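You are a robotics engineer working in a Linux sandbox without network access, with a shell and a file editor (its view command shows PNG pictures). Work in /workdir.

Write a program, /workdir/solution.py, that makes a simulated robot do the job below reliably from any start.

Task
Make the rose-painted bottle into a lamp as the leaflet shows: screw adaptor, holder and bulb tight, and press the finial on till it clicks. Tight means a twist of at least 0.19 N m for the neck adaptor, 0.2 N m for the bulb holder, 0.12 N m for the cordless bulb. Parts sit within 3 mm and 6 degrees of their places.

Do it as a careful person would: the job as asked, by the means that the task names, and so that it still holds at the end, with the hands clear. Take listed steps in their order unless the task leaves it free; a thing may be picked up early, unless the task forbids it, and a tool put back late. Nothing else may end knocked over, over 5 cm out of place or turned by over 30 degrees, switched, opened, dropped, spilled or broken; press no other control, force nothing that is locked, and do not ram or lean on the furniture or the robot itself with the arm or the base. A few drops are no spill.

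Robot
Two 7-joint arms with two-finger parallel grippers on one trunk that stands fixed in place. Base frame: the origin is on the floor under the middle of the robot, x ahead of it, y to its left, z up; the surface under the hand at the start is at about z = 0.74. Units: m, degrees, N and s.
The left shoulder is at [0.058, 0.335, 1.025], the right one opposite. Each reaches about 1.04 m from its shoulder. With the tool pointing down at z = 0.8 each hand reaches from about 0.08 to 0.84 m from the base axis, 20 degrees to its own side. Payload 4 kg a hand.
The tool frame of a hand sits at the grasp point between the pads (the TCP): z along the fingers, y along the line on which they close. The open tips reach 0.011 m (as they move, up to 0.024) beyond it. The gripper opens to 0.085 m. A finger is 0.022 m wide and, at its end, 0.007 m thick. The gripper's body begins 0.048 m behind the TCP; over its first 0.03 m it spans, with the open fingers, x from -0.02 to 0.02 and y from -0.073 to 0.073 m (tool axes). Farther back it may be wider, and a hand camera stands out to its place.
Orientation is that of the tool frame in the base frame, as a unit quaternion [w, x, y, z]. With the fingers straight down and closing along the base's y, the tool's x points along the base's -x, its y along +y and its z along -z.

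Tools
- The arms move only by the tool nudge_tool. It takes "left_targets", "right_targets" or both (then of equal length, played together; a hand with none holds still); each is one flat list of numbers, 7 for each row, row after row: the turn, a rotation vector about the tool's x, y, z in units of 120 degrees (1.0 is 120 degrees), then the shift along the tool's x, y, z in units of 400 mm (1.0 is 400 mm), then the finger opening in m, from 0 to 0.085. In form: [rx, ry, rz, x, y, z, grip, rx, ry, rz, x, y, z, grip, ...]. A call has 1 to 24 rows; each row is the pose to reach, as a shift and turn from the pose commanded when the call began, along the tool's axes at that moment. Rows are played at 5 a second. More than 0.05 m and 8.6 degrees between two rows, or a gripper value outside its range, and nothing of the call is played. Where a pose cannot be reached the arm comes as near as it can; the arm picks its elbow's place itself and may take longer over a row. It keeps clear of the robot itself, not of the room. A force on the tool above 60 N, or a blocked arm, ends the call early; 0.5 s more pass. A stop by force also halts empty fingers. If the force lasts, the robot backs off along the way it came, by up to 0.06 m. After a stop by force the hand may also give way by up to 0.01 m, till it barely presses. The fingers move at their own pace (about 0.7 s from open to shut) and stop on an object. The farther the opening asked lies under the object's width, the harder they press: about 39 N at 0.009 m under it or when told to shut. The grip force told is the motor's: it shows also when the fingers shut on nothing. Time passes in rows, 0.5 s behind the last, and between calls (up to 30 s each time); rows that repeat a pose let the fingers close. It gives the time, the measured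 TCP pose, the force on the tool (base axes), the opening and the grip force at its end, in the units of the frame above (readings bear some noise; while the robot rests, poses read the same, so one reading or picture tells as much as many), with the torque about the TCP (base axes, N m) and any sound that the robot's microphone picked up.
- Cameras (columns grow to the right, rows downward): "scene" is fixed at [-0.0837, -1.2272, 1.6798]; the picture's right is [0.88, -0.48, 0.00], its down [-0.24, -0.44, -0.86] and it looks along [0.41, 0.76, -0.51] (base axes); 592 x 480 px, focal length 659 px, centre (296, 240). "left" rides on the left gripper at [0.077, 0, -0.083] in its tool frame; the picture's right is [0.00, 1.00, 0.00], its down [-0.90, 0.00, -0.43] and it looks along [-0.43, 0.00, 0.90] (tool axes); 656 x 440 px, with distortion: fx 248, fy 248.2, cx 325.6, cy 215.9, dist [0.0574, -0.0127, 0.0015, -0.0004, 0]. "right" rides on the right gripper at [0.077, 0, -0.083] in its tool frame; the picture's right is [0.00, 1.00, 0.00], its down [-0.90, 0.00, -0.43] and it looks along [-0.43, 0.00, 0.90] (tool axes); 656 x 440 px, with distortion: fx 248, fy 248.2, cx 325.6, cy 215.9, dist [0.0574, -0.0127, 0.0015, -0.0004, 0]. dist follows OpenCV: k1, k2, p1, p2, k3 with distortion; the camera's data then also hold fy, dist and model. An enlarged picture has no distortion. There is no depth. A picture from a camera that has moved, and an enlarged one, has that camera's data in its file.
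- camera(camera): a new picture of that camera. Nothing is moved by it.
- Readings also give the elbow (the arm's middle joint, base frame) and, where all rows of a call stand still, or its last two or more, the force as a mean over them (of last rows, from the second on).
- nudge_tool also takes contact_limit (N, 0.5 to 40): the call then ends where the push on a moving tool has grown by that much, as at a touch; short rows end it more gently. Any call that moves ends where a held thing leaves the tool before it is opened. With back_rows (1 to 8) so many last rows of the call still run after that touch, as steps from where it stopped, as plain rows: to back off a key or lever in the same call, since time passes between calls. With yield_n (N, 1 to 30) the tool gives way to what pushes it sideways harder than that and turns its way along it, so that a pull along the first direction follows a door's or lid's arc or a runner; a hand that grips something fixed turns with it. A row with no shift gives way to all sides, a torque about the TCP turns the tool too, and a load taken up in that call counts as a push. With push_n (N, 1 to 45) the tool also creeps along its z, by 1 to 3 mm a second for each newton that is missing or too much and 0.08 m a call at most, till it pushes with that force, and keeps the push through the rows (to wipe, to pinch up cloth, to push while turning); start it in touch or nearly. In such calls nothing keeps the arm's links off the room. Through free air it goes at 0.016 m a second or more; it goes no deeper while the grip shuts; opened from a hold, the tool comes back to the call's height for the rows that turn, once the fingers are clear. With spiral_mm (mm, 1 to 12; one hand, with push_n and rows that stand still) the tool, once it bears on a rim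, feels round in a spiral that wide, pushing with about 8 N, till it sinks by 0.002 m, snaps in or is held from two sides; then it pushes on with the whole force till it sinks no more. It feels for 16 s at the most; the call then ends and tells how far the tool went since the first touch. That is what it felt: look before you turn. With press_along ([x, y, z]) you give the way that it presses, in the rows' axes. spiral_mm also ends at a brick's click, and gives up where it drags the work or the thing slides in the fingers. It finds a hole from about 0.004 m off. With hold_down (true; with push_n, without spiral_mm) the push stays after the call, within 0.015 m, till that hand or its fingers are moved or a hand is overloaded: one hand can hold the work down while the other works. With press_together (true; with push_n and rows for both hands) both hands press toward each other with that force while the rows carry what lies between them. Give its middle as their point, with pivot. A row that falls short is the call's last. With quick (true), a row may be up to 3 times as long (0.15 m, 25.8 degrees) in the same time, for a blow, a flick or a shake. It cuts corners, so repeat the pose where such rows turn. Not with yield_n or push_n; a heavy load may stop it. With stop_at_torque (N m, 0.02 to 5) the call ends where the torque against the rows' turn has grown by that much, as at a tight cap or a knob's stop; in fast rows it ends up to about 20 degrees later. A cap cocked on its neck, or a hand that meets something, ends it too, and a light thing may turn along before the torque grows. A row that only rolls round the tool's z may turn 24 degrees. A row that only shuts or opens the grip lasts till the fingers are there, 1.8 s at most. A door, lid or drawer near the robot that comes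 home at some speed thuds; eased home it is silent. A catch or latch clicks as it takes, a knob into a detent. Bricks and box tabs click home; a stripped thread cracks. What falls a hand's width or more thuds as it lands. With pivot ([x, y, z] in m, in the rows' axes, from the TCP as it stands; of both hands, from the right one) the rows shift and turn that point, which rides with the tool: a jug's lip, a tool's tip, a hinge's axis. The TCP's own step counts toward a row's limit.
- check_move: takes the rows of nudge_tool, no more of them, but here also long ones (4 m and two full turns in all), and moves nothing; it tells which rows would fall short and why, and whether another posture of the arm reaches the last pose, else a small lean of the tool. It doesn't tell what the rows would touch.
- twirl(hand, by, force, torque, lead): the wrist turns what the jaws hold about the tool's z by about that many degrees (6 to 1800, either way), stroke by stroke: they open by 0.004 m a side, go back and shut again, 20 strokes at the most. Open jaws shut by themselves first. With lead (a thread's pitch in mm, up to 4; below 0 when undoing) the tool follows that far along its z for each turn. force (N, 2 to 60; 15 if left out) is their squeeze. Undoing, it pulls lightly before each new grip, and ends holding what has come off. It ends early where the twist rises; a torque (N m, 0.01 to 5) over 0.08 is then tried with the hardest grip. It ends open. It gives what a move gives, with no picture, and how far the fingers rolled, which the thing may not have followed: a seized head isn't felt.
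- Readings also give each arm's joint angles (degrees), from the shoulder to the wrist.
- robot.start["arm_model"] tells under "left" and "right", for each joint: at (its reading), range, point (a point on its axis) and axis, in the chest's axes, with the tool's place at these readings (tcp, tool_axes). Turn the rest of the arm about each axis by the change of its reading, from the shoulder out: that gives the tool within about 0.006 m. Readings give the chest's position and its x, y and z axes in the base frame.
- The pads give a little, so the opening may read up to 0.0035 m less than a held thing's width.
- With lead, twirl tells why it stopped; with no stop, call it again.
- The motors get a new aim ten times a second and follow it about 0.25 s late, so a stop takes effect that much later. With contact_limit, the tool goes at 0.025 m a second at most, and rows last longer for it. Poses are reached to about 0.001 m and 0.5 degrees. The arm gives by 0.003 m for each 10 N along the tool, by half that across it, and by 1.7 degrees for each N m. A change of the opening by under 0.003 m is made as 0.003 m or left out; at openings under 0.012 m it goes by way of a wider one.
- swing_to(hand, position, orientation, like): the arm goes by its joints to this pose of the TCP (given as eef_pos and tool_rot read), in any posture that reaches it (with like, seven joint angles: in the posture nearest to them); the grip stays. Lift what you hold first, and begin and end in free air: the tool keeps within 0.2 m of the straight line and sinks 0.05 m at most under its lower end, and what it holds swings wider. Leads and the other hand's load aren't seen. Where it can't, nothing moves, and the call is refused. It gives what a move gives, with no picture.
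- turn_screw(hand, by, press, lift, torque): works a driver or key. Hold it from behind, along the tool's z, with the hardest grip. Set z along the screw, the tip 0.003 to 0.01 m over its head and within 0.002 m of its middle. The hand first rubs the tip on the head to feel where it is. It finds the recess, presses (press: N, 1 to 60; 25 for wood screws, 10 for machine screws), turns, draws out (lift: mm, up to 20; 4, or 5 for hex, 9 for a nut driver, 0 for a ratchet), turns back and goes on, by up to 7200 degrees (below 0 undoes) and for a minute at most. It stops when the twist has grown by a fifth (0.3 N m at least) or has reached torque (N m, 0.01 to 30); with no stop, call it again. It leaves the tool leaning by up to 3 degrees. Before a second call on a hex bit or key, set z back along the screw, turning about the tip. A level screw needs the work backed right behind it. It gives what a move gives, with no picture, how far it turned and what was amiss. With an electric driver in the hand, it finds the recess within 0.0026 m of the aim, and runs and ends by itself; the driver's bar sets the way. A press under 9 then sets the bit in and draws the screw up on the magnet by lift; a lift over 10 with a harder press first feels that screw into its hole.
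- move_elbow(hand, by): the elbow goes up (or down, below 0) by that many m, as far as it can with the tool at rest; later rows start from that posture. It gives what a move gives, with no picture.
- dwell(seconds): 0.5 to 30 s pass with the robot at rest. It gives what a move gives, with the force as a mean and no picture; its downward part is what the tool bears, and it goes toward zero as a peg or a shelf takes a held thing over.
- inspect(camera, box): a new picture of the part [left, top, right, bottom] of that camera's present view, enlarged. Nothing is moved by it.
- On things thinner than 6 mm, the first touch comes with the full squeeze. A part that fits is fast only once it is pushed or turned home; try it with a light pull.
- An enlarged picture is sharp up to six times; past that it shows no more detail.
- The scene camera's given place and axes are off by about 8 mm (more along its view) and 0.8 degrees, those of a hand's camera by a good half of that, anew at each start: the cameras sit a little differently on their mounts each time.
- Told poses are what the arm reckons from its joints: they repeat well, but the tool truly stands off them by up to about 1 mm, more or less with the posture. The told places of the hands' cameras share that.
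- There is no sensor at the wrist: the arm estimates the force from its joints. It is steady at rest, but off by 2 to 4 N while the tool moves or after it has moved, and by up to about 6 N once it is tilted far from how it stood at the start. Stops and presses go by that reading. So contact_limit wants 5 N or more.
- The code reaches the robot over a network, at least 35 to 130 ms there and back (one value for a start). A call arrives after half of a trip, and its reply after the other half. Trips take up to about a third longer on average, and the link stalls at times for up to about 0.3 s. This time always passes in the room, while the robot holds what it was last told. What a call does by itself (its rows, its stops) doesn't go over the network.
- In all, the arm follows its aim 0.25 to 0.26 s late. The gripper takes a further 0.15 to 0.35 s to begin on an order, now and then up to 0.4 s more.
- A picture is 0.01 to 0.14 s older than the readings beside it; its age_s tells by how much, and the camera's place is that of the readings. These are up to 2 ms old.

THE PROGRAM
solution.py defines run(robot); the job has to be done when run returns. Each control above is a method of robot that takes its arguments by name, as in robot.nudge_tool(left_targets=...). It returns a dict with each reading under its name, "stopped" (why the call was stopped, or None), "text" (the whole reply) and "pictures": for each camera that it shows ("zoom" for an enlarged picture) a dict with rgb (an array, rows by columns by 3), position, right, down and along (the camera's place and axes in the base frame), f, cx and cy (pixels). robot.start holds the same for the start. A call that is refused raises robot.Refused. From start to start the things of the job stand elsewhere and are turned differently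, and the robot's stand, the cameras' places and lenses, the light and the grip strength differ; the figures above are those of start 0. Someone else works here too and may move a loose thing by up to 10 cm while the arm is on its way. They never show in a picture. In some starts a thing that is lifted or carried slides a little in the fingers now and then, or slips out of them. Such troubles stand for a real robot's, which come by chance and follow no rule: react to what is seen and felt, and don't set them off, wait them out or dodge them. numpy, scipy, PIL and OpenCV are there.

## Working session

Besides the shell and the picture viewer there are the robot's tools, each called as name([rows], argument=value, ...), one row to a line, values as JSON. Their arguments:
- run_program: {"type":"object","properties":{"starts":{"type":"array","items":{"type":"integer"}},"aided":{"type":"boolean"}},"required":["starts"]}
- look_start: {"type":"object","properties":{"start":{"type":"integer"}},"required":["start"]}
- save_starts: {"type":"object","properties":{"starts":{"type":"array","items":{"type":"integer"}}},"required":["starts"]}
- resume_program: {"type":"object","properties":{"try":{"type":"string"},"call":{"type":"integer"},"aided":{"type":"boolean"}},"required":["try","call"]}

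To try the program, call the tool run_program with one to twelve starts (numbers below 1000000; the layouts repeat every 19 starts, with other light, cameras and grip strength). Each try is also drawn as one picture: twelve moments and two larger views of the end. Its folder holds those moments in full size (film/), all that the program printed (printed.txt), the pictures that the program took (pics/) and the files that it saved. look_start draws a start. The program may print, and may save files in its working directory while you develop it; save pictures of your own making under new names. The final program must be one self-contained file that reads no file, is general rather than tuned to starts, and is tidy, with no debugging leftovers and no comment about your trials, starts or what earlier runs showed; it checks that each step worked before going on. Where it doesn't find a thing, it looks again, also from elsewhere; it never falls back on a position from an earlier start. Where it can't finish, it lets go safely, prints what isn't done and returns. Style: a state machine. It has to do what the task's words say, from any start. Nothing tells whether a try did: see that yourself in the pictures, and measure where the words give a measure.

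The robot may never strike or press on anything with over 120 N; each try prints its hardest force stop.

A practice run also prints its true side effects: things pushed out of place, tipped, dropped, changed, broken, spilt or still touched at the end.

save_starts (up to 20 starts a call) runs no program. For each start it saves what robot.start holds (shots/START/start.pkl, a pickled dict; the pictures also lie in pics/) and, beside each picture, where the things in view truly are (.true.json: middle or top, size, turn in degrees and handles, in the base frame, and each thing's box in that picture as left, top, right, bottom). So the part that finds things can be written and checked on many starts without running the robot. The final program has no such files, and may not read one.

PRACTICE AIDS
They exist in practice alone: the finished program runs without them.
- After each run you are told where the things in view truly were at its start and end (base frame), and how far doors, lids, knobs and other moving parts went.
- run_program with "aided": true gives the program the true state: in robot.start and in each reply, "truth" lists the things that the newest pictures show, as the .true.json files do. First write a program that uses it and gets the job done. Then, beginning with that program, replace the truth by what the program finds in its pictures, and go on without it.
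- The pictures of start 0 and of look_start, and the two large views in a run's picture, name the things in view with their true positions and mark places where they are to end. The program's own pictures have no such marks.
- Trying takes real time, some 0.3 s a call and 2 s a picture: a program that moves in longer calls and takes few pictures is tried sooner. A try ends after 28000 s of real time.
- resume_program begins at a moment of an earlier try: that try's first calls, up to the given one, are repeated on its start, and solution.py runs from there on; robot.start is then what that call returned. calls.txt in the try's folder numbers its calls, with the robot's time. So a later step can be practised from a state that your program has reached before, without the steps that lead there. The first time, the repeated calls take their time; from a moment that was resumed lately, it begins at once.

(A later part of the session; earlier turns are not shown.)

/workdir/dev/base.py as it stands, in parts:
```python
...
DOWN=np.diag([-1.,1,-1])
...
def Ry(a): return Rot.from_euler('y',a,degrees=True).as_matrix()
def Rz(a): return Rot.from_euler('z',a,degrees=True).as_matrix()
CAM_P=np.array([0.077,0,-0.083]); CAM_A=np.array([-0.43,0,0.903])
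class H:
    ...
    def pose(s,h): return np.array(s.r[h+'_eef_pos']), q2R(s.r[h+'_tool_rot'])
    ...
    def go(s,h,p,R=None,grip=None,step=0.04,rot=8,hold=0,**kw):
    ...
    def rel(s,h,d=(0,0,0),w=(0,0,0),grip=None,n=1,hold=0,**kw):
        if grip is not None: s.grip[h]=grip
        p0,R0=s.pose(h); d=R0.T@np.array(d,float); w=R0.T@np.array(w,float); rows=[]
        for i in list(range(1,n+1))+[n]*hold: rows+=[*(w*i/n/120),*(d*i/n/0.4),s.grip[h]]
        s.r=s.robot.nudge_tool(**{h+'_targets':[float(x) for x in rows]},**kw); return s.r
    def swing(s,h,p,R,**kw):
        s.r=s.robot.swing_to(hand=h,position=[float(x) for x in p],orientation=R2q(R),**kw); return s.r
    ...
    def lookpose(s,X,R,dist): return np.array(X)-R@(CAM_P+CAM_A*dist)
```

run_program(starts=[0], aided=true)

```text
start 0: the program ran to its end; ended at 73 s after 66 calls; force stops 0; side effects: none; picture: runs/005_start0/film.png
truly, at the start (base frame, m): lamp foot middle [0.585, 0.045, 0.763], turned -90.0 degrees; lamp bottle middle [0.716, 0.084, 0.824], turned 62.0 degrees; brass dish middle [0.45, -0.186, 0.753], turned 21.0 degrees; wooden bead middle [0.451, 0.053, 0.755], turned 43.0 degrees; wooden bead middle [0.67, -0.251, 0.755], turned -93.0 degrees; wooden bead middle [0.428, 0.355, 0.751], turned -107.0 degrees; shade base middle [0.573, 0.235, 0.758], turned -90.0 degrees; shade panel middle [0.531, -0.265, 0.796], turned -90.0 degrees; shade panel middle [0.567, -0.265, 0.796], turned -90.0 degrees; shade panel middle [0.603, -0.265, 0.796], turned -90.0 degrees; shade panel middle [0.639, -0.265, 0.796], turned -90.0 degrees; shade roof middle [0.615, 0.35, 0.769], turned -90.0 degrees; neck adaptor middle [0.455, -0.079, 0.756], turned -92.0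 degrees; bulb holder middle [0.727, -0.157, 0.766], turned 51.0 degrees; cordless bulb middle [0.543, -0.157, 0.762], turned -142.0 degrees; finial middle [0.425, 0.3, 0.754], turned 179.0 degrees
truly, at the end (base frame, m): lamp foot middle [0.585, 0.045, 0.763], turned -90.0 degrees; lamp bottle middle [0.716, 0.084, 0.824], turned 62.0 degrees; brass dish middle [0.45, -0.186, 0.753], turned 21.0 degrees; wooden bead middle [0.451, 0.053, 0.755], turned 43.0 degrees; wooden bead middle [0.67, -0.251, 0.755], turned -93.0 degrees; wooden bead middle [0.428, 0.355, 0.751], turned -107.0 degrees; shade base middle [0.573, 0.235, 0.758], turned -90.0 degrees; shade panel middle [0.531, -0.265, 0.796], turned -90.0 degrees; shade panel middle [0.567, -0.265, 0.796], turned -90.0 degrees; shade panel middle [0.603, -0.265, 0.796], turned -90.0 degrees; shade panel middle [0.639, -0.265, 0.796], turned -90.0 degrees; shade roof middle [0.615, 0.35, 0.769], turned -90.0 degrees; neck adaptor middle [0.455, -0.079, 0.756], turned -92.0 degrees; bulb holder middle [0.727, -0.157, 0.766], turned 51.0 degrees; cordless bulb middle [0.543, -0.157, 0.762], turned -142.0 degrees; finial middle [0.425, 0.3, 0.754], turned 179.0 degrees
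right dish 0 -25 [-0.0001  0.0001 -0.0002] None 2.5
right adaptor 0 -25 [-0.0001 -0.0003  0.0007] None 4.1
right bulb 0 -25 [ 0.0002  0.0005 -0.0003] None 5.5
right foot 0 -25 [-0.0305 -0.184  -0.0243] None 6.5
right holder 0 -25 [-0.1704  0.0182  0.0075] None 7.3
right rack 0 -25 [-0.0087  0.1064 -0.0673] None 8.2
right dish 0 35 [0.0335 0.0041 0.0117] None 11.0
right adaptor 0 35 [-0.0004  0.0005 -0.0002] None 12.3
right bulb 0 35 [ 0.0006 -0.0009  0.0001] None 13.7
right foot 0 35 [ 0.0006  0.0009 -0.0005] None 15.4
right holder 0 35 [-0.     -0.0009  0.0004] None 17.1
right rack 0 35 [ 0.0161  0.0081 -0.0034] None 19.0
right dish 70 20 [-0.0206  0.0286  0.025 ] None 21.3
right adaptor 70 20 [ 0.0004 -0.0003 -0.0003] None 23.5
right bulb 70 20 [-0.0152  0.0101 -0.0004] None 25.2
right foot 70 20 [ 0.0002 -0.      0.0007] None 26.6
right holder 70 20 [-0.1263  0.1498  0.0178] None 27.9
right rack 70 20 [ 0.0427  0.2768 -0.0473] None 29.0
left finial 0 -25 [ 0.     -0.0008 -0.0001] None 32.1
left bead 0 -25 [0.0011 0.0008 0.0004] None 33.7
left base 0 -25 [-0.0001  0.0003 -0.0002] None 35.8
left roof 0 -25 [-0.0377 -0.0987 -0.0105] None 37.1
left finial 0 35 [ 0.0646 -0.0108  0.0206] None 39.3
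left bead 0 35 [ 0.0002  0.0001 -0.0007] None 41.8
left base 0 35 [0.0009 0.     0.0011] None 43.6
left roof 0 35 [-0.041  -0.1152 -0.01  ] None 44.4
left finial -70 20 [ 0.023  -0.1474 -0.0064] None 45.3
left bead -70 20 [-0.0002 -0.0001  0.0005] None 47.3
left base -70 20 [-0.0448 -0.079  -0.0101] None 49.0
left roof -70 20 [-0.0865 -0.1931 -0.0208] None 49.8
left bottle 0 45 [0. 0. 0.] None 52.1
left bottle -50 45 [ 0.0001  0.0004 -0.0017] None 54.2
```

```bash
cd /workdir; cat > dev/mont.py <<'EOF'
import sys,cv2,numpy as np
out=sys.argv[1]; cols=int(sys.argv[2]); sc=float(sys.argv[3]); fs=sys.argv[4:]
L=[]
for f in fs:
    im=cv2.imread(f); im=cv2.resize(im,None,fx=sc,fy=sc,interpolation=cv2.INTER_AREA)
    cv2.putText(im,f.split('/')[-1][:-4],(3,14),0,0.5,(0,0,255),1); L.append(im)
h=max(i.shape[0] for i in L); w=max(i.shape[1] for i in L)
L=[cv2.copyMakeBorder(i,0,h-i.shape[0],0,w-i.shape[1],0) for i in L]
while len(L)%cols: L.append(np.zeros_like(L[0]))
cv2.imwrite(out,np.vstack([np.hstack(L[i:i+cols]) for i in range(0,len(L),cols)]))
EOF
python3 dev/mont.py view/a.png 6 0.5 runs/005_start0/pics/*zoom.png
```

```text
(no output)
```

View /workdir/view/a.png

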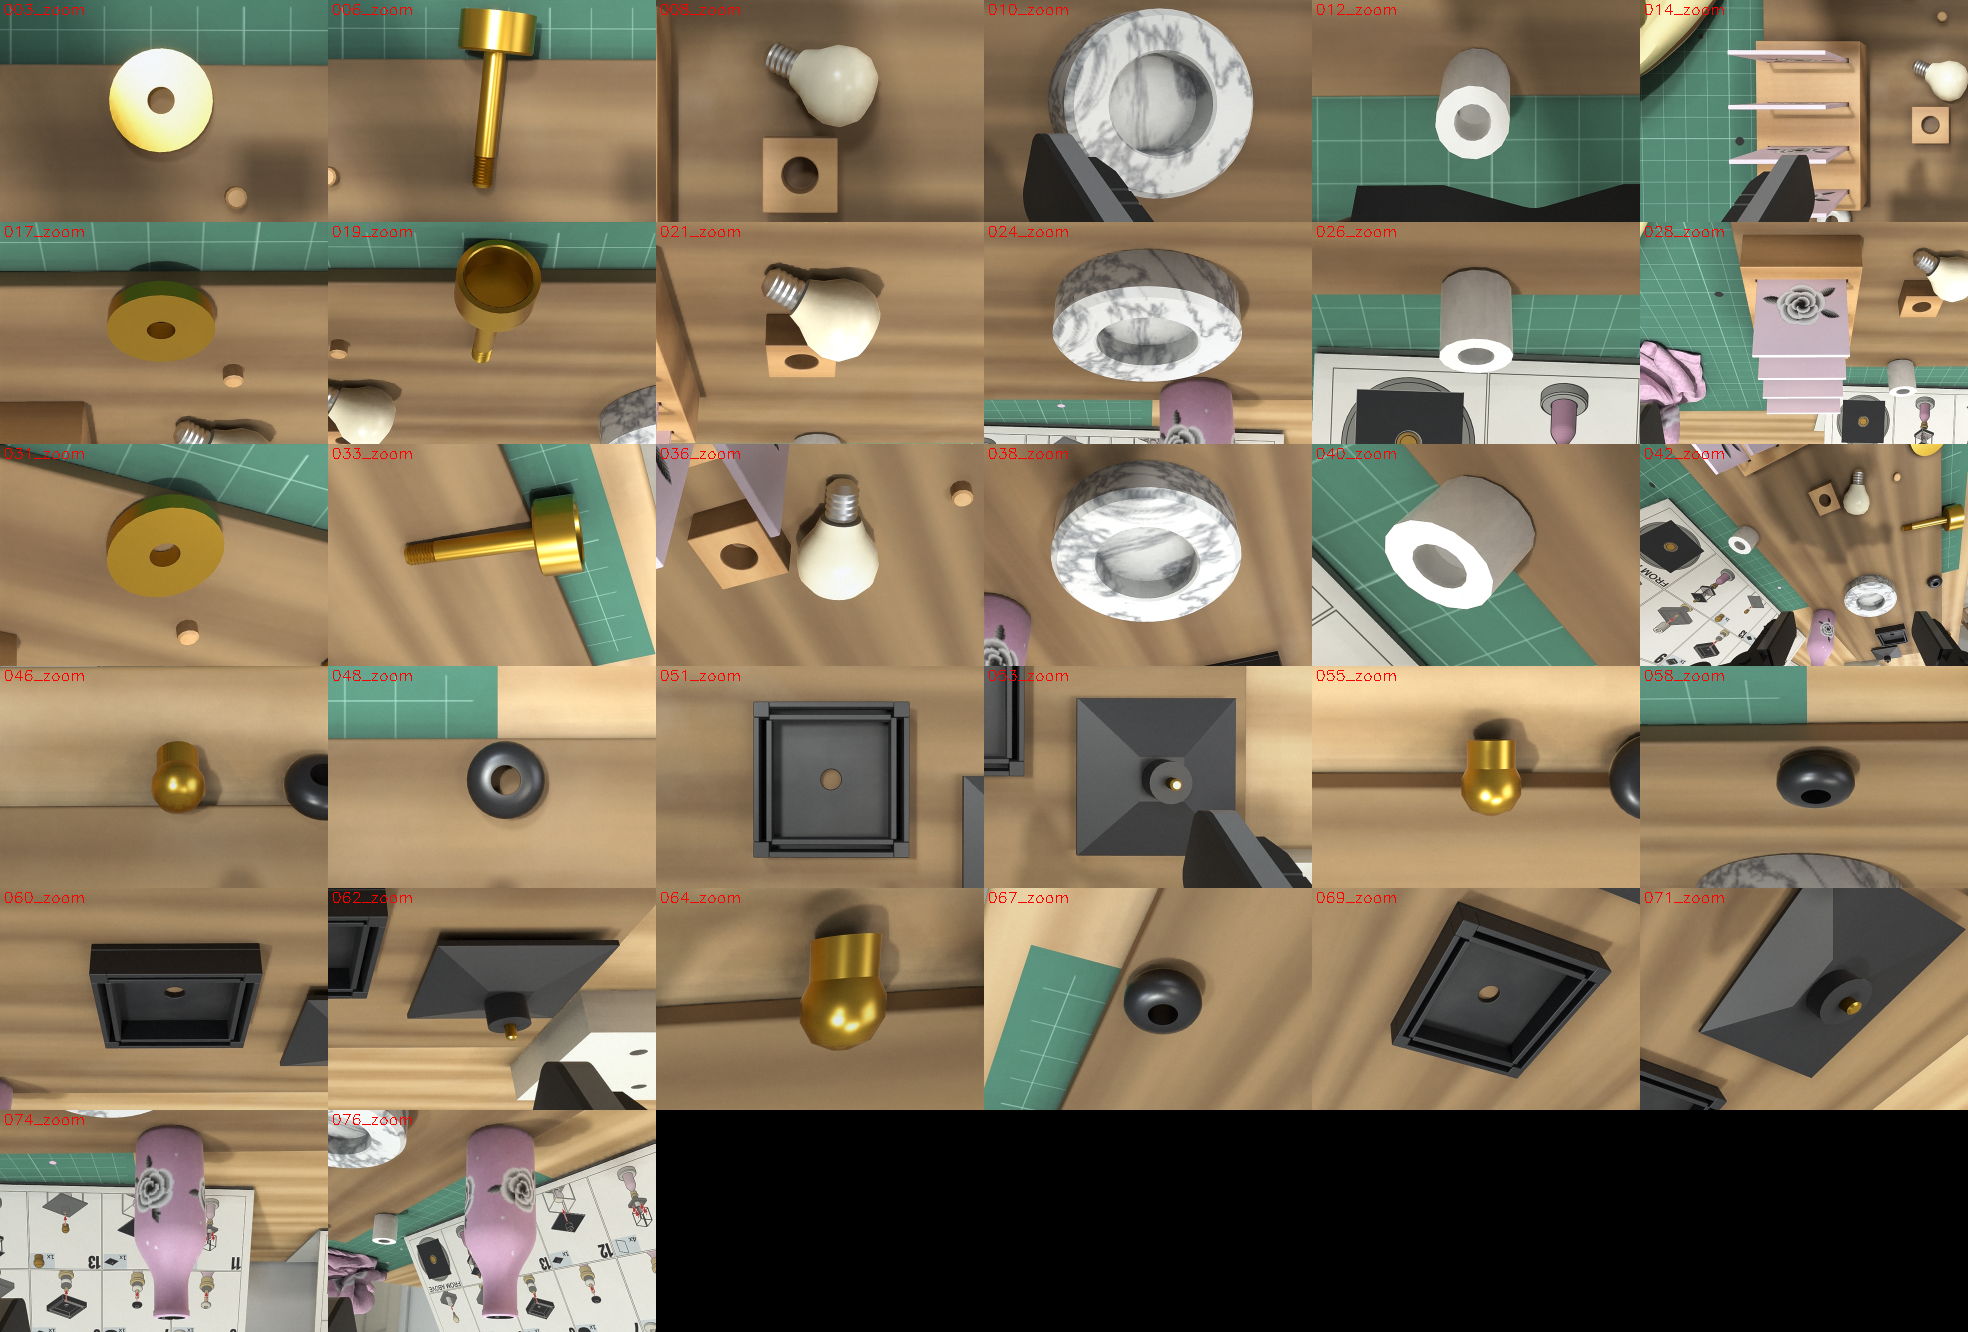

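```bash
cd /workdir; cat > /tmp/k.py <<'EOF'
import pickle, numpy as np
from scipy.spatial.transform import Rotation as Rot
np.set_printoptions(precision=4, suppress=True, linewidth=160)
for s in (0,5):
  st = pickle.load(open(f'shots/{s}/start.pkl','rb'))
  for h in ('left','right'):
    m=st['arm_model'][h]; R=np.eye(3); t=np.zeros(3); P=[];A=[]
    for at,p,a in zip(m['at'],m['point'],m['axis']):
        p=np.array(p);a=np.array(a)/np.linalg.norm(a)
        P.append(R@p+t);A.append(R@a)
        Q=Rot.from_rotvec(-np.radians(at)*a).as_matrix()
        t=R@(p-Q@p)+t; R=R@Q
    print(s,h); print(np.hstack([P,A])); print(R@m['tcp']+t); print(R@np.array(m['tool_axes']).T)
EOF
python3 /tmp/k.py
```

```text
0 left
[[ 0.06    0.33   -0.1284  0.      0.     -1.    ]
 [ 0.06    0.3354 -0.      0.      1.      0.    ]
 [ 0.06    0.3417  0.2104 -0.     -0.      1.    ]
 [ 0.0599  0.3353  0.4208  0.0001  1.     -0.    ]
 [ 0.0599  0.3289  0.6293 -0.     -0.      1.    ]
 [ 0.0599  0.3287  0.7352  0.      1.     -0.    ]
 [ 0.06    0.3286  0.9026 -0.      0.0001  1.    ]]
[0.06   0.3286 1.0447]
[[-1.      0.     -0.    ]
 [-0.     -1.      0.0001]
 [-0.      0.0001  1.    ]]
0 right
[[ 0.06   -0.33   -0.1284  0.      0.      1.    ]
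 [ 0.06   -0.3354 -0.      0.0001  1.      0.    ]
 [ 0.06   -0.3417  0.2104  0.      0.     -1.    ]
 [ 0.06   -0.3354  0.4208  0.0002  1.      0.    ]
 [ 0.06   -0.329   0.6292 -0.     -0.     -1.    ]
 [ 0.06   -0.3289  0.7351  0.0002  1.     -0.0001]
 [ 0.0601 -0.3286  0.9025 -0.0001 -0.0001 -1.    ]]
[ 0.0601 -0.3286  1.0446]
[[-1.     -0.0002  0.0001]
 [ 0.0002 -1.      0.0001]
 [ 0.0001  0.0001  1.    ]]
5 left
[[ 0.06    0.33   -0.1284  0.      0.     -1.    ]
 [ 0.06    0.3353  0.     -0.0001  1.      0.    ]
 [ 0.06    0.3418  0.2104  0.      0.      1.    ]
 [ 0.0601  0.3354  0.4208 -0.0001  1.     -0.    ]
 [ 0.0601  0.329   0.6291 -0.     -0.      1.    ]
 [ 0.0601  0.3289  0.7351 -0.0001  1.     -0.    ]
 [ 0.0601  0.3287  0.9025 -0.0001  0.      1.    ]]
[0.06   0.3287 1.0446]
[[-1.      0.0002 -0.0001]
 [-0.0002 -1.      0.    ]
 [-0.0001  0.      1.    ]]
5 right
[[ 0.06   -0.33   -0.1284  0.      0.      1.    ]
 [ 0.06   -0.3354 -0.      0.0001  1.      0.    ]
 [ 0.06   -0.3417  0.2103 -0.     -0.     -1.    ]
 [ 0.06   -0.3354  0.4208  0.      1.     -0.    ]
 [ 0.06   -0.329   0.6291 -0.     -0.     -1.    ]
 [ 0.06   -0.3287  0.7351 -0.0001  1.     -0.0001]
 [ 0.0601 -0.3286  0.9025 -0.     -0.0001 -1.    ]]
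[ 0.06   -0.3287  1.0446]
[[-1.      0.      0.    ]
 [-0.     -1.      0.0001]
 [ 0.      0.0001  1.    ]]
```

```bash
cd /workdir; cat > dev/kin.py <<'EOF'
def rot(axis, deg):
    return Rot.from_rotvec(np.radians(deg) * np.asarray(axis, float)).as_matrix()


def turns(k, a):
    """Rotations about coordinate axis k by the angles a (radians, any shape)."""
    i, j = (k + 1) % 3, (k + 2) % 3
    R = np.zeros(np.shape(a) + (3, 3))
    R[..., k, k] = 1
    R[..., i, i] = R[..., j, j] = np.cos(a)
    R[..., j, i] = np.sin(a)
    R[..., i, j] = -np.sin(a)
    return R


def unit(v):
    v = np.asarray(v, float)
    return v / np.maximum(np.linalg.norm(v, axis=-1, keepdims=True), 1e-12)


class Chain:
    """Kinematics of one arm. Stretched upright, its joints turn about z, y, z, y, z, y, z."""
    AXES = (2, 1, 2, 1, 2, 1, 2)

    def __init__(self, model, chest):
        R, t, points, signs = np.eye(3), np.zeros(3), [], []
        for at, p, a, k in zip(model['at'], model['point'], model['axis'], self.AXES):
            p, a = np.array(p), unit(a)
            points.append(R @ p + t)
            signs.append(np.sign((R @ a)[k]))
            Q = rot(a, -at)
            R, t = R @ Q, R @ (p - Q @ p) + t
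        self.points = np.array(points + [R @ model['tcp'] + t]) + chest
        self.signs = np.array(signs)
        self.tool = R @ np.array(model['tool_axes']).T
        self.low, self.high = np.array(model['range']).T
        self.shoulder = np.array([*self.points[0, :2], self.points[1, 2]])
        self.upper, self.fore, self.hand = np.diff(self.points[[1, 3, 5, 7], 2])

    def forward(self, q):
        """Joint points (..., 8, 3; the last is the TCP) and tool rotation for angles in degrees."""
        a = np.radians(q) * self.signs
        R, P = np.eye(3), [np.broadcast_to(self.points[0], a.shape[:-1] + (3,))]
        for i, k in enumerate(self.AXES):
            R = R @ turns(k, a[..., i])
            P.append(P[-1] + R @ (self.points[i + 1] - self.points[i]))
        return np.stack(P, -2), R @ self.tool

    def _solve(self, wrist, R, swivel, s1, s5):
        v = wrist - self.shoulder
        d = np.linalg.norm(v, axis=-1)
        c = (d ** 2 - self.upper ** 2 - self.fore ** 2) / (2 * self.upper * self.fore)
        bend = np.arccos(np.clip(c, -1, 1))
        lift = np.arctan2(self.fore * np.sin(bend), self.upper + self.fore * np.cos(bend))
        n = v / d[..., None]
        side = unit(np.cross(UP, n))
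        out = np.cos(swivel)[..., None] * np.cross(n, side) + np.sin(swivel)[..., None] * side
        z = np.cos(lift)[..., None] * n + np.sin(lift)[..., None] * out
        y = np.cross(out, n)
        upper = np.stack([np.cross(y, z), y, z], -1)
        rest = np.swapaxes(upper @ turns(1, bend), -1, -2) @ R @ self.tool.T

        def zyz(M, s):
            return [np.arctan2(s * M[..., 1, 2], s * M[..., 0, 2]), s * np.arccos(np.clip(M[..., 2, 2], -1, 1)),
                    np.arctan2(s * M[..., 2, 1], -s * M[..., 2, 0])]
        return np.degrees(np.stack(zyz(upper, s1) + [bend] + zyz(rest, s5), -1)) * self.signs

    def inverse(self, p, R, swivel, s1=1.0, s5=1.0):
        """Angles for a tool pose, an elbow swivel (radians from straight up) and a shoulder and wrist branch.
        All arguments broadcast. Also gives the room to the nearest joint limit in degrees (below 0: no solution)."""
        shape = np.broadcast_shapes(p.shape[:-1], R.shape[:-2], np.shape(swivel), np.shape(s1), np.shape(s5))
        swivel = np.broadcast_to(swivel, shape)
        wrist = np.broadcast_to(p - self.hand * R[..., 2], shape + (3,))
        for _ in range(3):
            q = self._solve(wrist, R, swivel, s1, s5)
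            miss = p - self.forward(q)[0][..., 7, :]
            wrist = wrist + miss
        room = np.minimum(q - self.low, self.high - q).min(-1)
        return q, np.where(np.linalg.norm(miss, axis=-1) < 0.003, room, -1.0)

    def branch(self, q):
        """The swivel and the two branch signs of a posture."""
        P = self.forward(np.asarray(q, float))[0]
        a = np.radians(q) * self.signs
        z = turns(2, a[0]) @ turns(1, a[1]) @ UP
        n = unit(self.upper * z + self.fore * turns(2, a[0]) @ turns(1, a[1]) @ turns(2, a[2]) @ turns(1, a[3]) @ UP)
        side = unit(np.cross(UP, n))
        return np.arctan2(z @ side, z @ np.cross(n, side)), np.copysign(1, a[1]), np.copysign(1, a[5])
UP=np.array([0,0,1.])
EOF
cat > /tmp/k.py <<'EOF'
exec(open('dev/base.py').read()); exec(open('dev/kin.py').read())
import pickle
st = pickle.load(open(f'shots/0/start.pkl','rb'))
for h in ('left','right'):
    c=Chain(st['arm_model'][h],np.array(st['chest position']))
    q=np.array(st[h+'_joint angles']); P,R=c.forward(q); print(P[-1],st[h+'_eef_pos'],R.round(3).tolist())
    b=c.branch(q); print(np.degrees(b[0]),b)
    print(c.inverse(P[-1],R,*b),q)
    t=time.time(); qq,room=c.inverse(P[-1]+np.zeros((100,1,1,1,3)),R,np.radians(np.arange(-90,91,15))[:,None,None],np.array([1,-1])[:,None],np.array([1,-1])); print(qq.shape,time.time()-t,(room[0]>0).sum())
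c=Chain(st['arm_model']['right'],np.array(st['chest position']))
for q,p in (([56.0, 26.4, 22.7, 105.7, 67.0, 20.6, 82.5],[0.62,-0.06,1.0]),([15.6, 46.9, -32.6, 42.6, 29.4, 86.8, 143.2],[0.6559, -0.0601, 1.0399])):
    print(c.forward(np.array(q))[0][-1],p,np.degrees(c.branch(q)[0]))
EOF
python3 /tmp/k.py
```

```text
[0.4877 0.2392 1.0504] [0.4877, 0.24, 1.0502] [[-1.0, 0.001, 0.004], [0.001, 1.0, 0.001], [-0.004, 0.001, -1.0]]
34.91204601789798 (np.float64(0.6093301516200949), np.float64(1.0), np.float64(1.0))
(array([-27.3031,  30.5986, -65.0036,  82.804 ,  27.7997,  83.7987, 142.5985]), array(32.4015)) [-27.3  30.6 -65.   82.8  27.8  83.8 142.6]
(100, 13, 2, 2, 7) 0.018700838088989258 47
[ 0.4326 -0.1566  1.1023] [0.4325, -0.1563, 1.1023] [[-1.0, -0.001, 0.0], [-0.001, 1.0, 0.0], [-0.0, 0.0, -1.0]]
-14.601426704332662 (np.float64(-0.2548429714792295), np.float64(1.0), np.float64(1.0))
(array([ -3.0041,  17.1977, -38.905 ,  79.7038,  10.6998,  86.7989, 144.7986]), array(30.2011)) [ -3.   17.2 -38.9  79.7  10.7  86.8 144.8]
(100, 13, 2, 2, 7) 0.01750326156616211 41
[ 0.619  -0.0597  0.9998] [0.62, -0.06, 1.0] 10.742739913882566
[ 0.6561 -0.0606  1.0401] [0.6559, -0.0601, 1.0399] -26.27841595098094
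```

```bash
cd /workdir; cat > dev/h2.py <<'EOF'
import pickle
class H2(H):
    def __init__(s,robot):
        super().__init__(robot)
        s.ch={h:Chain(robot.start['arm_model'][h],np.array(robot.start['chest position'])) for h in ('left','right')} if 'arm_model' in robot.start else None
        s.log=[]
    def q(s,h): return np.array(s.r[h+'_joint angles'])
    def best(s,h,p,R,sw0=None):
        if sw0 is None: sw0=25 if h=='left' else -25
        sw=np.radians(np.arange(-80,81,10))
        q,room=s.ch[h].inverse(np.array(p,float),R,sw[:,None],1.0,np.array([1.,-1]))
        cost=np.abs(q-s.q(h)).sum(-1)*0.1+np.abs(np.degrees(sw)[:,None]-sw0)*0.5+3*np.maximum(0,20-room)+1e6*(room<2)
        i=np.unravel_index(cost.argmin(),cost.shape)
        return q[i] if cost[i]<1e5 else None
    def to(s,h,p,R,sw0=None):
        q=s.best(h,p,R,sw0)
        if q is None: print('unreachable',h,p); return False
        try: s.swing(h,p,R,like=[float(x) for x in q])
        except s.robot.Refused as e: print('refused',e); return False
        return True
    def shot(s,h,box,tag=''):
        r=s.robot.inspect(camera=h,box=[int(b) for b in box]); z=r['pictures']['zoom']
        s.log.append(dict(tag=tag,hand=h,pic=z,box=box,read={k:v for k,v in s.r.items() if k!='pictures'})); return z
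    def save(s,name='log.pkl'): pickle.dump(s.log,open(name,'wb'))
EOF
cat > dev/e2.py <<'EOF'
def run(robot):
    t0=time.time()
    h=H2(robot)
    T={}
    for t in robot.start['truth']: T.setdefault(t['name'],[]).append(np.array(t['centre']))
    foot=T['lamp foot'][0]
    h.go('left',[0.35,0.5,1.1])
    for hand in ('right','left'):
        X=foot+[-0.08,-0.05,0]
        sgn=1 if hand=='right' else -1
        for yaw,tilt,dist in [(0,0,0.35),(0,-20,0.35),(0,25,0.35),(0,0,0.27),(45,0,0.35),(90,0,0.35),(90,-20,0.3),(90,20,0.3),(135,0,0.35),(180,0,0.35),(180,-20,0.35),(-45,0,0.35),(-90,0,0.35),(-90,-20,0.3),(0,0,0.35)]:
            R=Rz(yaw*sgn)@Ry(-tilt)@DOWN
            p=h.lookpose(X,R@Ry(0),dist)
            if h.to(hand,p,R):
                h.r=robot.dwell(seconds=0.5)
                z=h.shot(hand,[180,60,470,256],'ba')
                pp,RR=h.pose(hand)
                print(hand,yaw,tilt,(pp-p).round(4),(RR.T@(z['position']-pp)).round(4),h.r[hand+'_joint angles'],h.r[hand+'_ft_force'],h.r[hand+'_moment'],round(time.time()-t0))
        if hand=='right':
            sc=robot.start['pictures']['scene']
            a=np.degrees(np.arctan2(sc['along'][1],sc['along'][0]))
            p=np.array([0.45,-0.3,1.0])
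            v=p+[0,0,0.09]-sc['position']; u=296+sc['f']*(v@sc['right'])/(v@sc['along']); w=240+sc['f']*(v@sc['down'])/(v@sc['along'])
            for yaw,g in ((a-90,0.085),(a,0.085),(a,0.04),(a,0.0)):
                h.to(hand,p,Rz(yaw)@DOWN); h.rel(hand,grip=g,hold=5)
                h.shot('scene',[u-90,w-73,u+90,w+73],'grip')
                h.shot(hand,[130,200,520,440],'fing')
            h.rel(hand,grip=0.085)
            h.to('right',[0.35,-0.5,1.1],DOWN)
    h.save()
EOF
cat dev/base.py dev/kin.py dev/h2.py dev/e2.py > solution.py
```

```text
(no output)
```

run_program(starts=[0], aided=true)

```text
start 0: the program ran to its end; ended at 192 s after 109 calls; force stops 0; side effects: none; picture: runs/006_start0/film.png
truly, at the start (base frame, m): lamp foot middle [0.585, 0.045, 0.763], turned -90.0 degrees; lamp bottle middle [0.716, 0.084, 0.824], turned 62.0 degrees; brass dish middle [0.45, -0.186, 0.753], turned 21.0 degrees; wooden bead middle [0.451, 0.053, 0.755], turned 43.0 degrees; wooden bead middle [0.67, -0.251, 0.755], turned -93.0 degrees; wooden bead middle [0.428, 0.355, 0.751], turned -107.0 degrees; shade base middle [0.573, 0.235, 0.758], turned -90.0 degrees; shade panel middle [0.531, -0.265, 0.796], turned -90.0 degrees; shade panel middle [0.567, -0.265, 0.796], turned -90.0 degrees; shade panel middle [0.603, -0.265, 0.796], turned -90.0 degrees; shade panel middle [0.639, -0.265, 0.796], turned -90.0 degrees; shade roof middle [0.615, 0.35, 0.769], turned -90.0 degrees; neck adaptor middle [0.455, -0.079, 0.756], turned -92.0 degrees; bulb holder middle [0.727, -0.157, 0.766], turned 51.0 degrees; cordless bulb middle [0.543, -0.157, 0.762], turned -142.0 degrees; finial middle [0.425, 0.3, 0.754], turned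 179.0 degrees
truly, at the end (base frame, m): lamp foot middle [0.585, 0.045, 0.763], turned -90.0 degrees; lamp bottle middle [0.716, 0.084, 0.824], turned 62.0 degrees; brass dish middle [0.45, -0.186, 0.753], turned 21.0 degrees; wooden bead middle [0.451, 0.053, 0.755], turned 43.0 degrees; wooden bead middle [0.67, -0.251, 0.755], turned -93.0 degrees; wooden bead middle [0.428, 0.355, 0.751], turned -107.0 degrees; shade base middle [0.573, 0.235, 0.758], turned -90.0 degrees; shade panel middle [0.531, -0.265, 0.796], turned -90.0 degrees; shade panel middle [0.567, -0.265, 0.796], turned -90.0 degrees; shade panel middle [0.603, -0.265, 0.796], turned -90.0 degrees; shade panel middle [0.639, -0.265, 0.796], turned -90.0 degrees; shade roof middle [0.615, 0.35, 0.769], turned -90.0 degrees; neck adaptor middle [0.455, -0.079, 0.756], turned -92.0 degrees; bulb holder middle [0.727, -0.157, 0.766], turned 51.0 degrees; cordless bulb middle [0.543, -0.157, 0.762], turned -142.0 degrees; finial middle [0.425, 0.3, 0.754], turned 179.0 degrees
-0.0003] [ 0.0778  0.0005 -0.0823] [-3.5, 38.5, -48.1, 85.7, 13.6, 54.9, 48.6] [-0.9, 1.4, 0.7] [-0.26, 0.11, 0.07] 48
right 0 0 [-0.0001  0.0007  0.0001] [ 0.0763  0.001  -0.0823] [13.1, 35.8, -49.9, 78.7, 27.2, 77.8, 116.9] [1.8, 0.5, 0.0] [-0.04, 0.32, 0.08] 51
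left 0 0 [ 0.0001  0.0001 -0.    ] [ 0.0765 -0.0003 -0.0824] [14.9, 36.3, -48.6, 77.3, 26.8, 78.1, 117.0] [1.0, 2.5, 0.8] [-0.28, -0.02, -0.07] 77
left 0 -20 [-0.0005 -0.0001  0.0004] [ 0.076  -0.0005 -0.0823] [23.0, 57.0, -34.6, 30.4, 14.9, 111.9, 136.5] [-1.5, 1.7, -0.5] [-0.25, -0.46, 0.05] 80
left 0 25 [0.0001 0.0003 0.0003] [ 0.0766 -0.0007 -0.0823] [31.5, 24.3, -46.1, 111.4, 52.2, 56.5, 73.8] [0.6, -1.6, 1.3] [0.22, -0.01, 0.23] 83
left 0 0 [-0.0003  0.0002  0.0005] [ 0.0763 -0.0005 -0.0823] [15.9, 42.7, -43.8, 78.9, 29.9, 70.4, 117.7] [-0.2, -0.3, -0.6] [0.05, -0.23, 0.09] 86
left 45 0 [0.0002 0.     0.0005] [ 0.0762  0.0002 -0.0824] [-0.5, 44.0, -71.4, 80.3, 41.4, 84.5, 155.6] [-1.5, -2.0, -0.6] [0.36, -0.43, -0.13] 88
left 90 0 [ 0.      0.0004 -0.0001] [ 0.0762  0.0007 -0.0823] [6.6, 37.2, -44.4, 73.7, 25.5, 79.0, -139.6] [-1.5, -0.2, 0.7] [0.08, -0.44, 0.02] 98
left 90 -20 [-0.0002 -0.0002  0.    ] [ 0.0761  0.0006 -0.083 ] [41.5, 51.4, -11.5, 46.7, 21.8, 97.9, -139.9] [0.0, 0.9, -0.4] [-0.08, -0.2, -0.05] 101
left 90 20 [ 0.0002  0.0002 -0.0004] [ 0.0767  0.0004 -0.0825] [-14.0, 36.7, -45.3, 95.4, 9.1, 48.8, -118.5] [-0.3, -1.1, -0.9] [0.08, -0.12, 0.03] 104
left 135 0 [-0.0001  0.0002  0.    ] [ 0.0771  0.0006 -0.0824] [11.7, 44.0, -40.9, 59.5, 27.0, 84.9, -91.3] [-1.8, 1.3, -0.4] [-0.18, -0.52, -0.06] 107
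left 180 0 [0.     0.0003 0.0002] [ 0.0773  0.0006 -0.0822] [20.4, 50.0, -36.7, 45.4, 27.2, 90.6, -45.5] [-1.3, 1.7, 0.2] [-0.36, -0.27, 0.11] 109
left 180 -20 [ 0.0001 -0.0001  0.0001] [ 0.0774  0.0004 -0.0823] [23.9, 28.5, -33.7, 84.9, 35.6, 62.5, -67.4] [0.5, -2.2, 1.2] [0.2, -0.05, 0.12] 112
left -45 0 [-0.0002 -0.0004  0.0001] [ 0.0768 -0.0002 -0.0824] [24.5, 41.4, -42.2, 65.1, 26.6, 82.6, 72.6] [-1.5, 0.6, 0.5] [-0.06, -0.33, 0.15] 117
left -90 0 [ 0.0001 -0.0007  0.0006] [ 0.0774 -0.0005 -0.0823] [29.5, 48.1, -35.8, 48.9, 25.8, 89.3, 34.5] [-0.7, -0.4, 0.0] [0.21, -0.07, -0.01] 120
left -90 -20 [-0.0001  0.0005  0.    ] [ 0.0773 -0.0008 -0.0824] [-2.0, 38.9, -47.7, 84.8, 13.9, 55.1, 47.6] [-2.0, 0.0, -0.2] [-0.18, -0.49, 0.12] 122
left 0 0 [ 0.     -0.0001  0.    ] [ 0.0762 -0.0007 -0.0824] [15.3, 36.3, -48.2, 77.1, 26.7, 78.3, 116.6] [0.6, 0.1, -0.6] [0.09, -0.04, 0.0] 126
```

```bash
cd /workdir; cat > dev/ba_off.py <<'EOF'
exec(open('dev/base.py').read())
import pickle,sys
from scipy.optimize import least_squares
log=pickle.load(open(sys.argv[1],'rb'))
for hand in ('right','left'):
    V=[l for l in log if l['tag']=='ba' and l['hand']==hand]
    sift=cv2.SIFT_create(1500,contrastThreshold=0.015)
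    F=[sift.detectAndCompute(cv2.cvtColor(v['pic']['rgb'],cv2.COLOR_RGB2GRAY),None) for v in V]
    def rays(i,uv):
        p=V[i]['pic']; return np.c_[(uv[:,0]-p['cx'])/p['f'],(uv[:,1]-p['cy'])/p['f'],np.ones(len(uv))]
    Rc=[np.array([v['pic'][k] for k in('right','down','along')]).T for v in V]; Pc=[v['pic']['position'] for v in V]
    Rc=[Rot.from_matrix(r).as_matrix() for r in Rc]
    I=[];J=[];A=[];B=[]
    bf=cv2.BFMatcher()
    for i in range(len(V)):
        for j in range(i):
            m=[a for a,b in bf.knnMatch(F[i][1],F[j][1],k=2) if a.distance<0.7*b.distance]
            if len(m)<8: continue
            a=rays(i,np.array([F[i][0][k.queryIdx].pt for k in m])+0.0); b=rays(j,np.array([F[j][0][k.trainIdx].pt for k in m])+0.0)
            I+=[i]*len(m);J+=[j]*len(m);A+=list(a);B+=list(b)
    I=np.array(I);J=np.array(J);A=np.array(A);B=np.array(B);Rc=np.array(Rc);Pc=np.array(Pc)
    def res(x,extra=None):
        R=Rc@Rot.from_rotvec(x[:3]*1e-3).as_matrix(); P=Pc+Rc@(x[3:6]*1e-3)
        if extra is not None: P=P+extra
        s=np.array([1+x[6]*1e-3]*2+[1])
        a=np.einsum('nij,nj->ni',R[I],A*s); b=np.einsum('nij,nj->ni',R[J],B*s)
        n=np.cross(a,b); nn=np.linalg.norm(n,axis=1)
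        return ((P[I]-P[J])*n).sum(1)/np.maximum(nn,0.2)*1e3
    x=np.zeros(7); ok=np.abs(res(x))<15
    for sc in (3,1,0.3):
        r=least_squares(lambda x:np.r_[res(x)[ok],x[6]*10],x,loss='cauchy',f_scale=sc); x=r.x
    e=res(x); ok=np.abs(e)<1.5
    print(hand,len(V),len(I),ok.sum(),x,'median abs',np.median(np.abs(e[ok])))
    r=least_squares(lambda x:res(x)[ok],x,loss='cauchy',f_scale=0.3); print('free f',r.x,np.median(np.abs(r.fun)))
    r=least_squares(lambda y:np.r_[res(y[:7],y[7:].reshape(-1,3)*1e-3)[ok],y[7:]*0.5],np.r_[r.x,np.zeros(3*len(V))],loss='cauchy',f_scale=0.3); print('free pos',r.x[:7],np.median(np.abs(r.fun[:ok.sum()]))); print(r.x[7:].reshape(-1,3).T.round(2))
    print('eef offs', np.array([ (np.array(v['read'][hand+'_eef_pos'])-(Pc[i]+Rc[i]@np.array([[0,1,0],[-0.9030,0,-0.4296],[-0.4296,0,0.9030]])@np.array([-0.0768,0,0.0824])))*1e3 for i,v in enumerate(V)]).T.round(1))
EOF
python3 dev/ba_off.py runs/006_start0/log.pkl
python3 - <<'EOF'
import pickle,cv2,numpy as np
log=pickle.load(open('/workdir/runs/006_start0/log.pkl','rb'))
G=[l['pic']['rgb'] for l in log if l['tag']=='grip']; F=[cv2.resize(l['pic']['rgb'],(592,400)) for l in log if l['tag']=='fing']
for l in log:
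    if l['tag']=='grip': print({k:v for k,v in l['pic'].items() if k!='rgb'})
cv2.imwrite('/workdir/view/a.png',np.vstack([np.hstack(G),np.hstack(F)])[...,::-1])
EOF
```

```text
right 15 5333 4517 [-2.6801 10.7057 -1.9147 -1.6912  3.897   0.4334  0.0001] median abs 0.1609651258717957
free f [-2.7712 10.6817 -1.4726 -1.6848  3.8762  0.3162  0.9966] 0.16064361078976236
free pos [ -4.3197   9.6876   1.6729   0.0034  -1.116  349.5317   0.948 ] 0.0005160187915808959
[[ -0.39  -0.21  -0.11 -34.31   0.45  -0.09  -0.76  -1.09   0.2    0.43  -0.58  -0.05   0.44   0.47   0.27]
 [ -0.19  -0.63   0.54  -0.24   0.78   1.09  -3.37 -35.02  -0.01   0.47  -0.12  -0.81   0.46   4.18  -0.7 ]
 [ -0.26   0.13   0.7   71.75   0.39   0.16  48.88  35.63  -0.    -0.41  -0.09   0.08  -0.45  49.22  -0.08]]
eef offs [[-0.5 -0.8 -0.5 -0.5 -0.6 -0.5 -0.7 -1.  -0.6 -0.9 -0.1 -0.4 -0.5 -0.4 -0.5]
 [-1.3 -0.8 -1.2 -1.3 -0.9 -1.2 -1.5 -0.8 -1.3 -1.3 -1.1 -1.2 -1.1 -1.  -0.9]
 [-0.1 -0.1  0.2  0.2  0.1  0.1 -0.1  0.3  0.  -0.1  0.4  0.1  0.1 -0.3  0.1]]
left 15 5605 4416 [ 1.6943 -6.9696  4.158  -2.6825  0.5478 -3.3594  0.0012] median abs 0.1876833479590203
free f [ 1.9015 -7.2791  4.1735 -2.6047  0.6306 -3.6398  5.5184] 0.1831988394451607
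free pos [  1.8889  -5.1315   1.102   -0.0976   0.2386 347.9547  -0.39  ] 0.0004659802748037461
[[  0.27  -0.07  -0.16 -33.89  -0.36   0.16   0.47  -0.38   0.08  -0.52   0.07   0.11  -0.03   0.57  -0.13]
 [  0.8    0.12  -0.1   -0.95  -0.2   -0.23   5.72  35.06   0.    -0.04   0.08   0.36  -0.25  -5.44   0.31]
 [  0.33   0.11  -0.29  71.95  -0.28   0.32  49.46  35.11  -0.12   0.09  -0.04   0.06  -0.64  49.53   0.14]]
eef offs [[-0.3 -0.8 -0.2 -0.6 -0.5 -0.6 -0.3 -0.2 -0.6 -0.4 -0.4 -0.3 -0.5 -0.7 -0.7]
 [ 0.3  0.5  0.8  0.7  0.3  0.7  0.8  0.1  0.2  0.4  0.5  0.2  0.5  0.4  0.8]
 [-0.1  0.3 -0.   0.1 -0.   0.  -0.3 -0.2  0.   0.1 -0.2 -0.  -0.  -0.2 -0.1]]
{'position': array([-0.0837, -1.2272,  1.6798]), 'right': array([ 0.8782, -0.4784,  0.    ]), 'down': array([-0.2416, -0.4436, -0.863 ]), 'along': array([ 0.4128,  0.7579, -0.5051]), 'f': 2167.9, 'cx': 253.3, 'cy': 295.9, 'age_s': 0.026}
{'position': array([-0.0837, -1.2272,  1.6798]), 'right': array([ 0.8782, -0.4784,  0.    ]), 'down': array([-0.2416, -0.4436, -0.863 ]), 'along': array([ 0.4128,  0.7579, -0.5051]), 'f': 2167.9, 'cx': 253.3, 'cy': 295.9, 'age_s': 0.047}
{'position': array([-0.0837, -1.2272,  1.6798]), 'right': array([ 0.8782, -0.4784,  0.    ]), 'down': array([-0.2416, -0.4436, -0.863 ]), 'along': array([ 0.4128,  0.7579, -0.5051]), 'f': 2167.9, 'cx': 253.3, 'cy': 295.9, 'age_s': 0.044}
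{'position': array([-0.0837, -1.2272,  1.6798]), 'right': array([ 0.8782, -0.4784,  0.    ]), 'down': array([-0.2416, -0.4436, -0.863 ]), 'along': array([ 0.4128,  0.7579, -0.5051]), 'f': 2167.9, 'cx': 253.3, 'cy': 295.9, 'age_s': 0.052}
```

View /workdir/view/a.png

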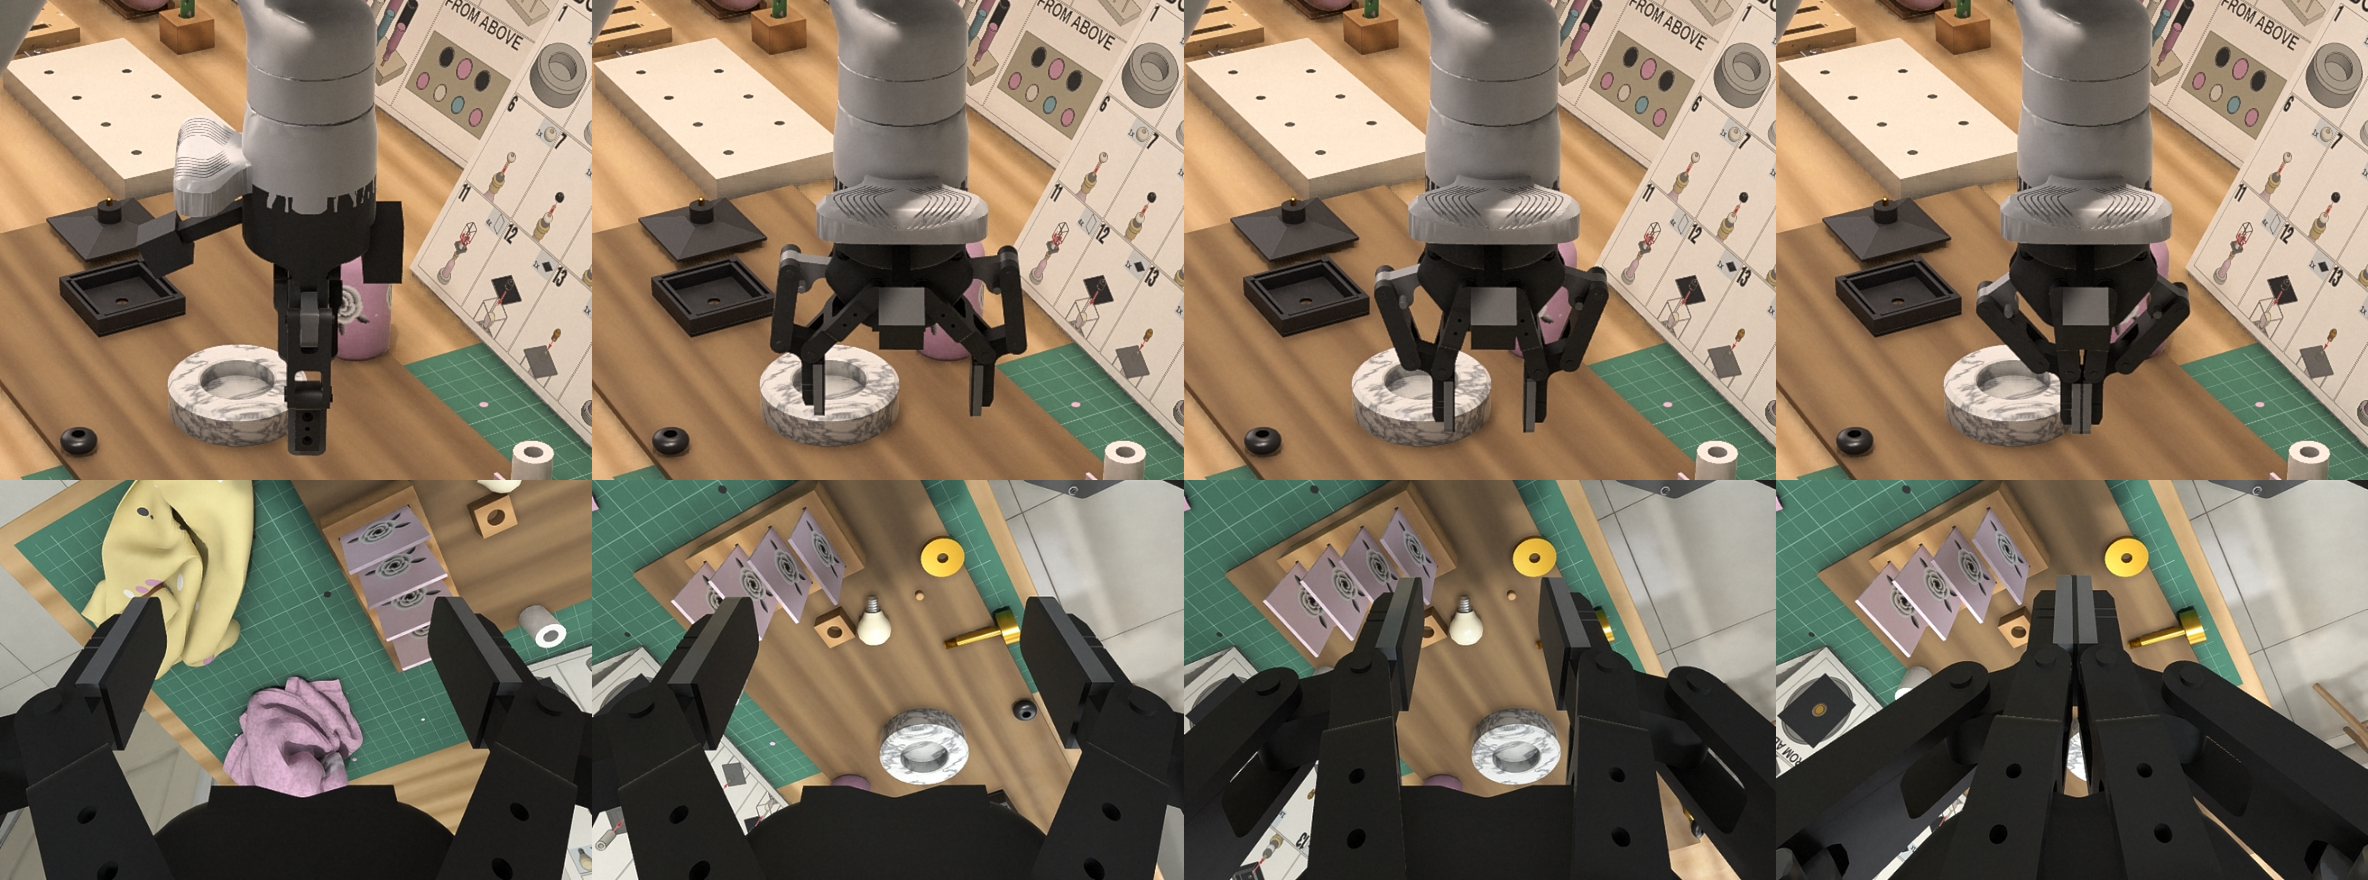

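```bash
cd /workdir
cat > dev/e3.py <<'EOF'
def run(robot):
    t0=time.time()
    h=H2(robot)
    h.log.append(dict(tag='start',start={k:v for k,v in robot.start.items() if k!='pictures'}))
    for hand,sg in (('left',1),('right',-1)):
        p,_=h.pose(hand); h.go(hand,[p[0],p[1],max(p[2],1.1)])
    h.to('left',[0.3,0.55,1.15],DOWN)
    for hand,sg in (('right',-1),('left',1)):
        for x,y,yaw,tilt in [(0.40,0.34,0,-15),(0.64,0.28,0,0),(0.68,0.08,40,20),(0.48,0.05,90,0),(0.38,0.12,170,-10),(0.50,0.36,265,-5)]:
            R=Rz(-yaw*sg)@Ry(-tilt)@DOWN
            a=R@unit([-0.43+0.903*0.36,0,0.903+0.43*0.36])
            p=np.array([x,y*sg,0.75])-a*0.42/-a[2]-R@CAM_P
            if h.to(hand,p,R):
                z=h.shot(hand,[141,0,511,250],'survey')
                h.log[-1]['truth']=robot.dwell(seconds=0.5).get('truth')
                print(hand,p.round(2),h.r[hand+'_joint angles'],round(time.time()-t0))
        h.to(hand,[0.3,0.55*sg,1.15],Rz(-180*sg)@DOWN)
    h.save()
EOF
cat dev/base.py dev/kin.py dev/h2.py dev/e3.py > solution.py
```

```text
(no output)
```

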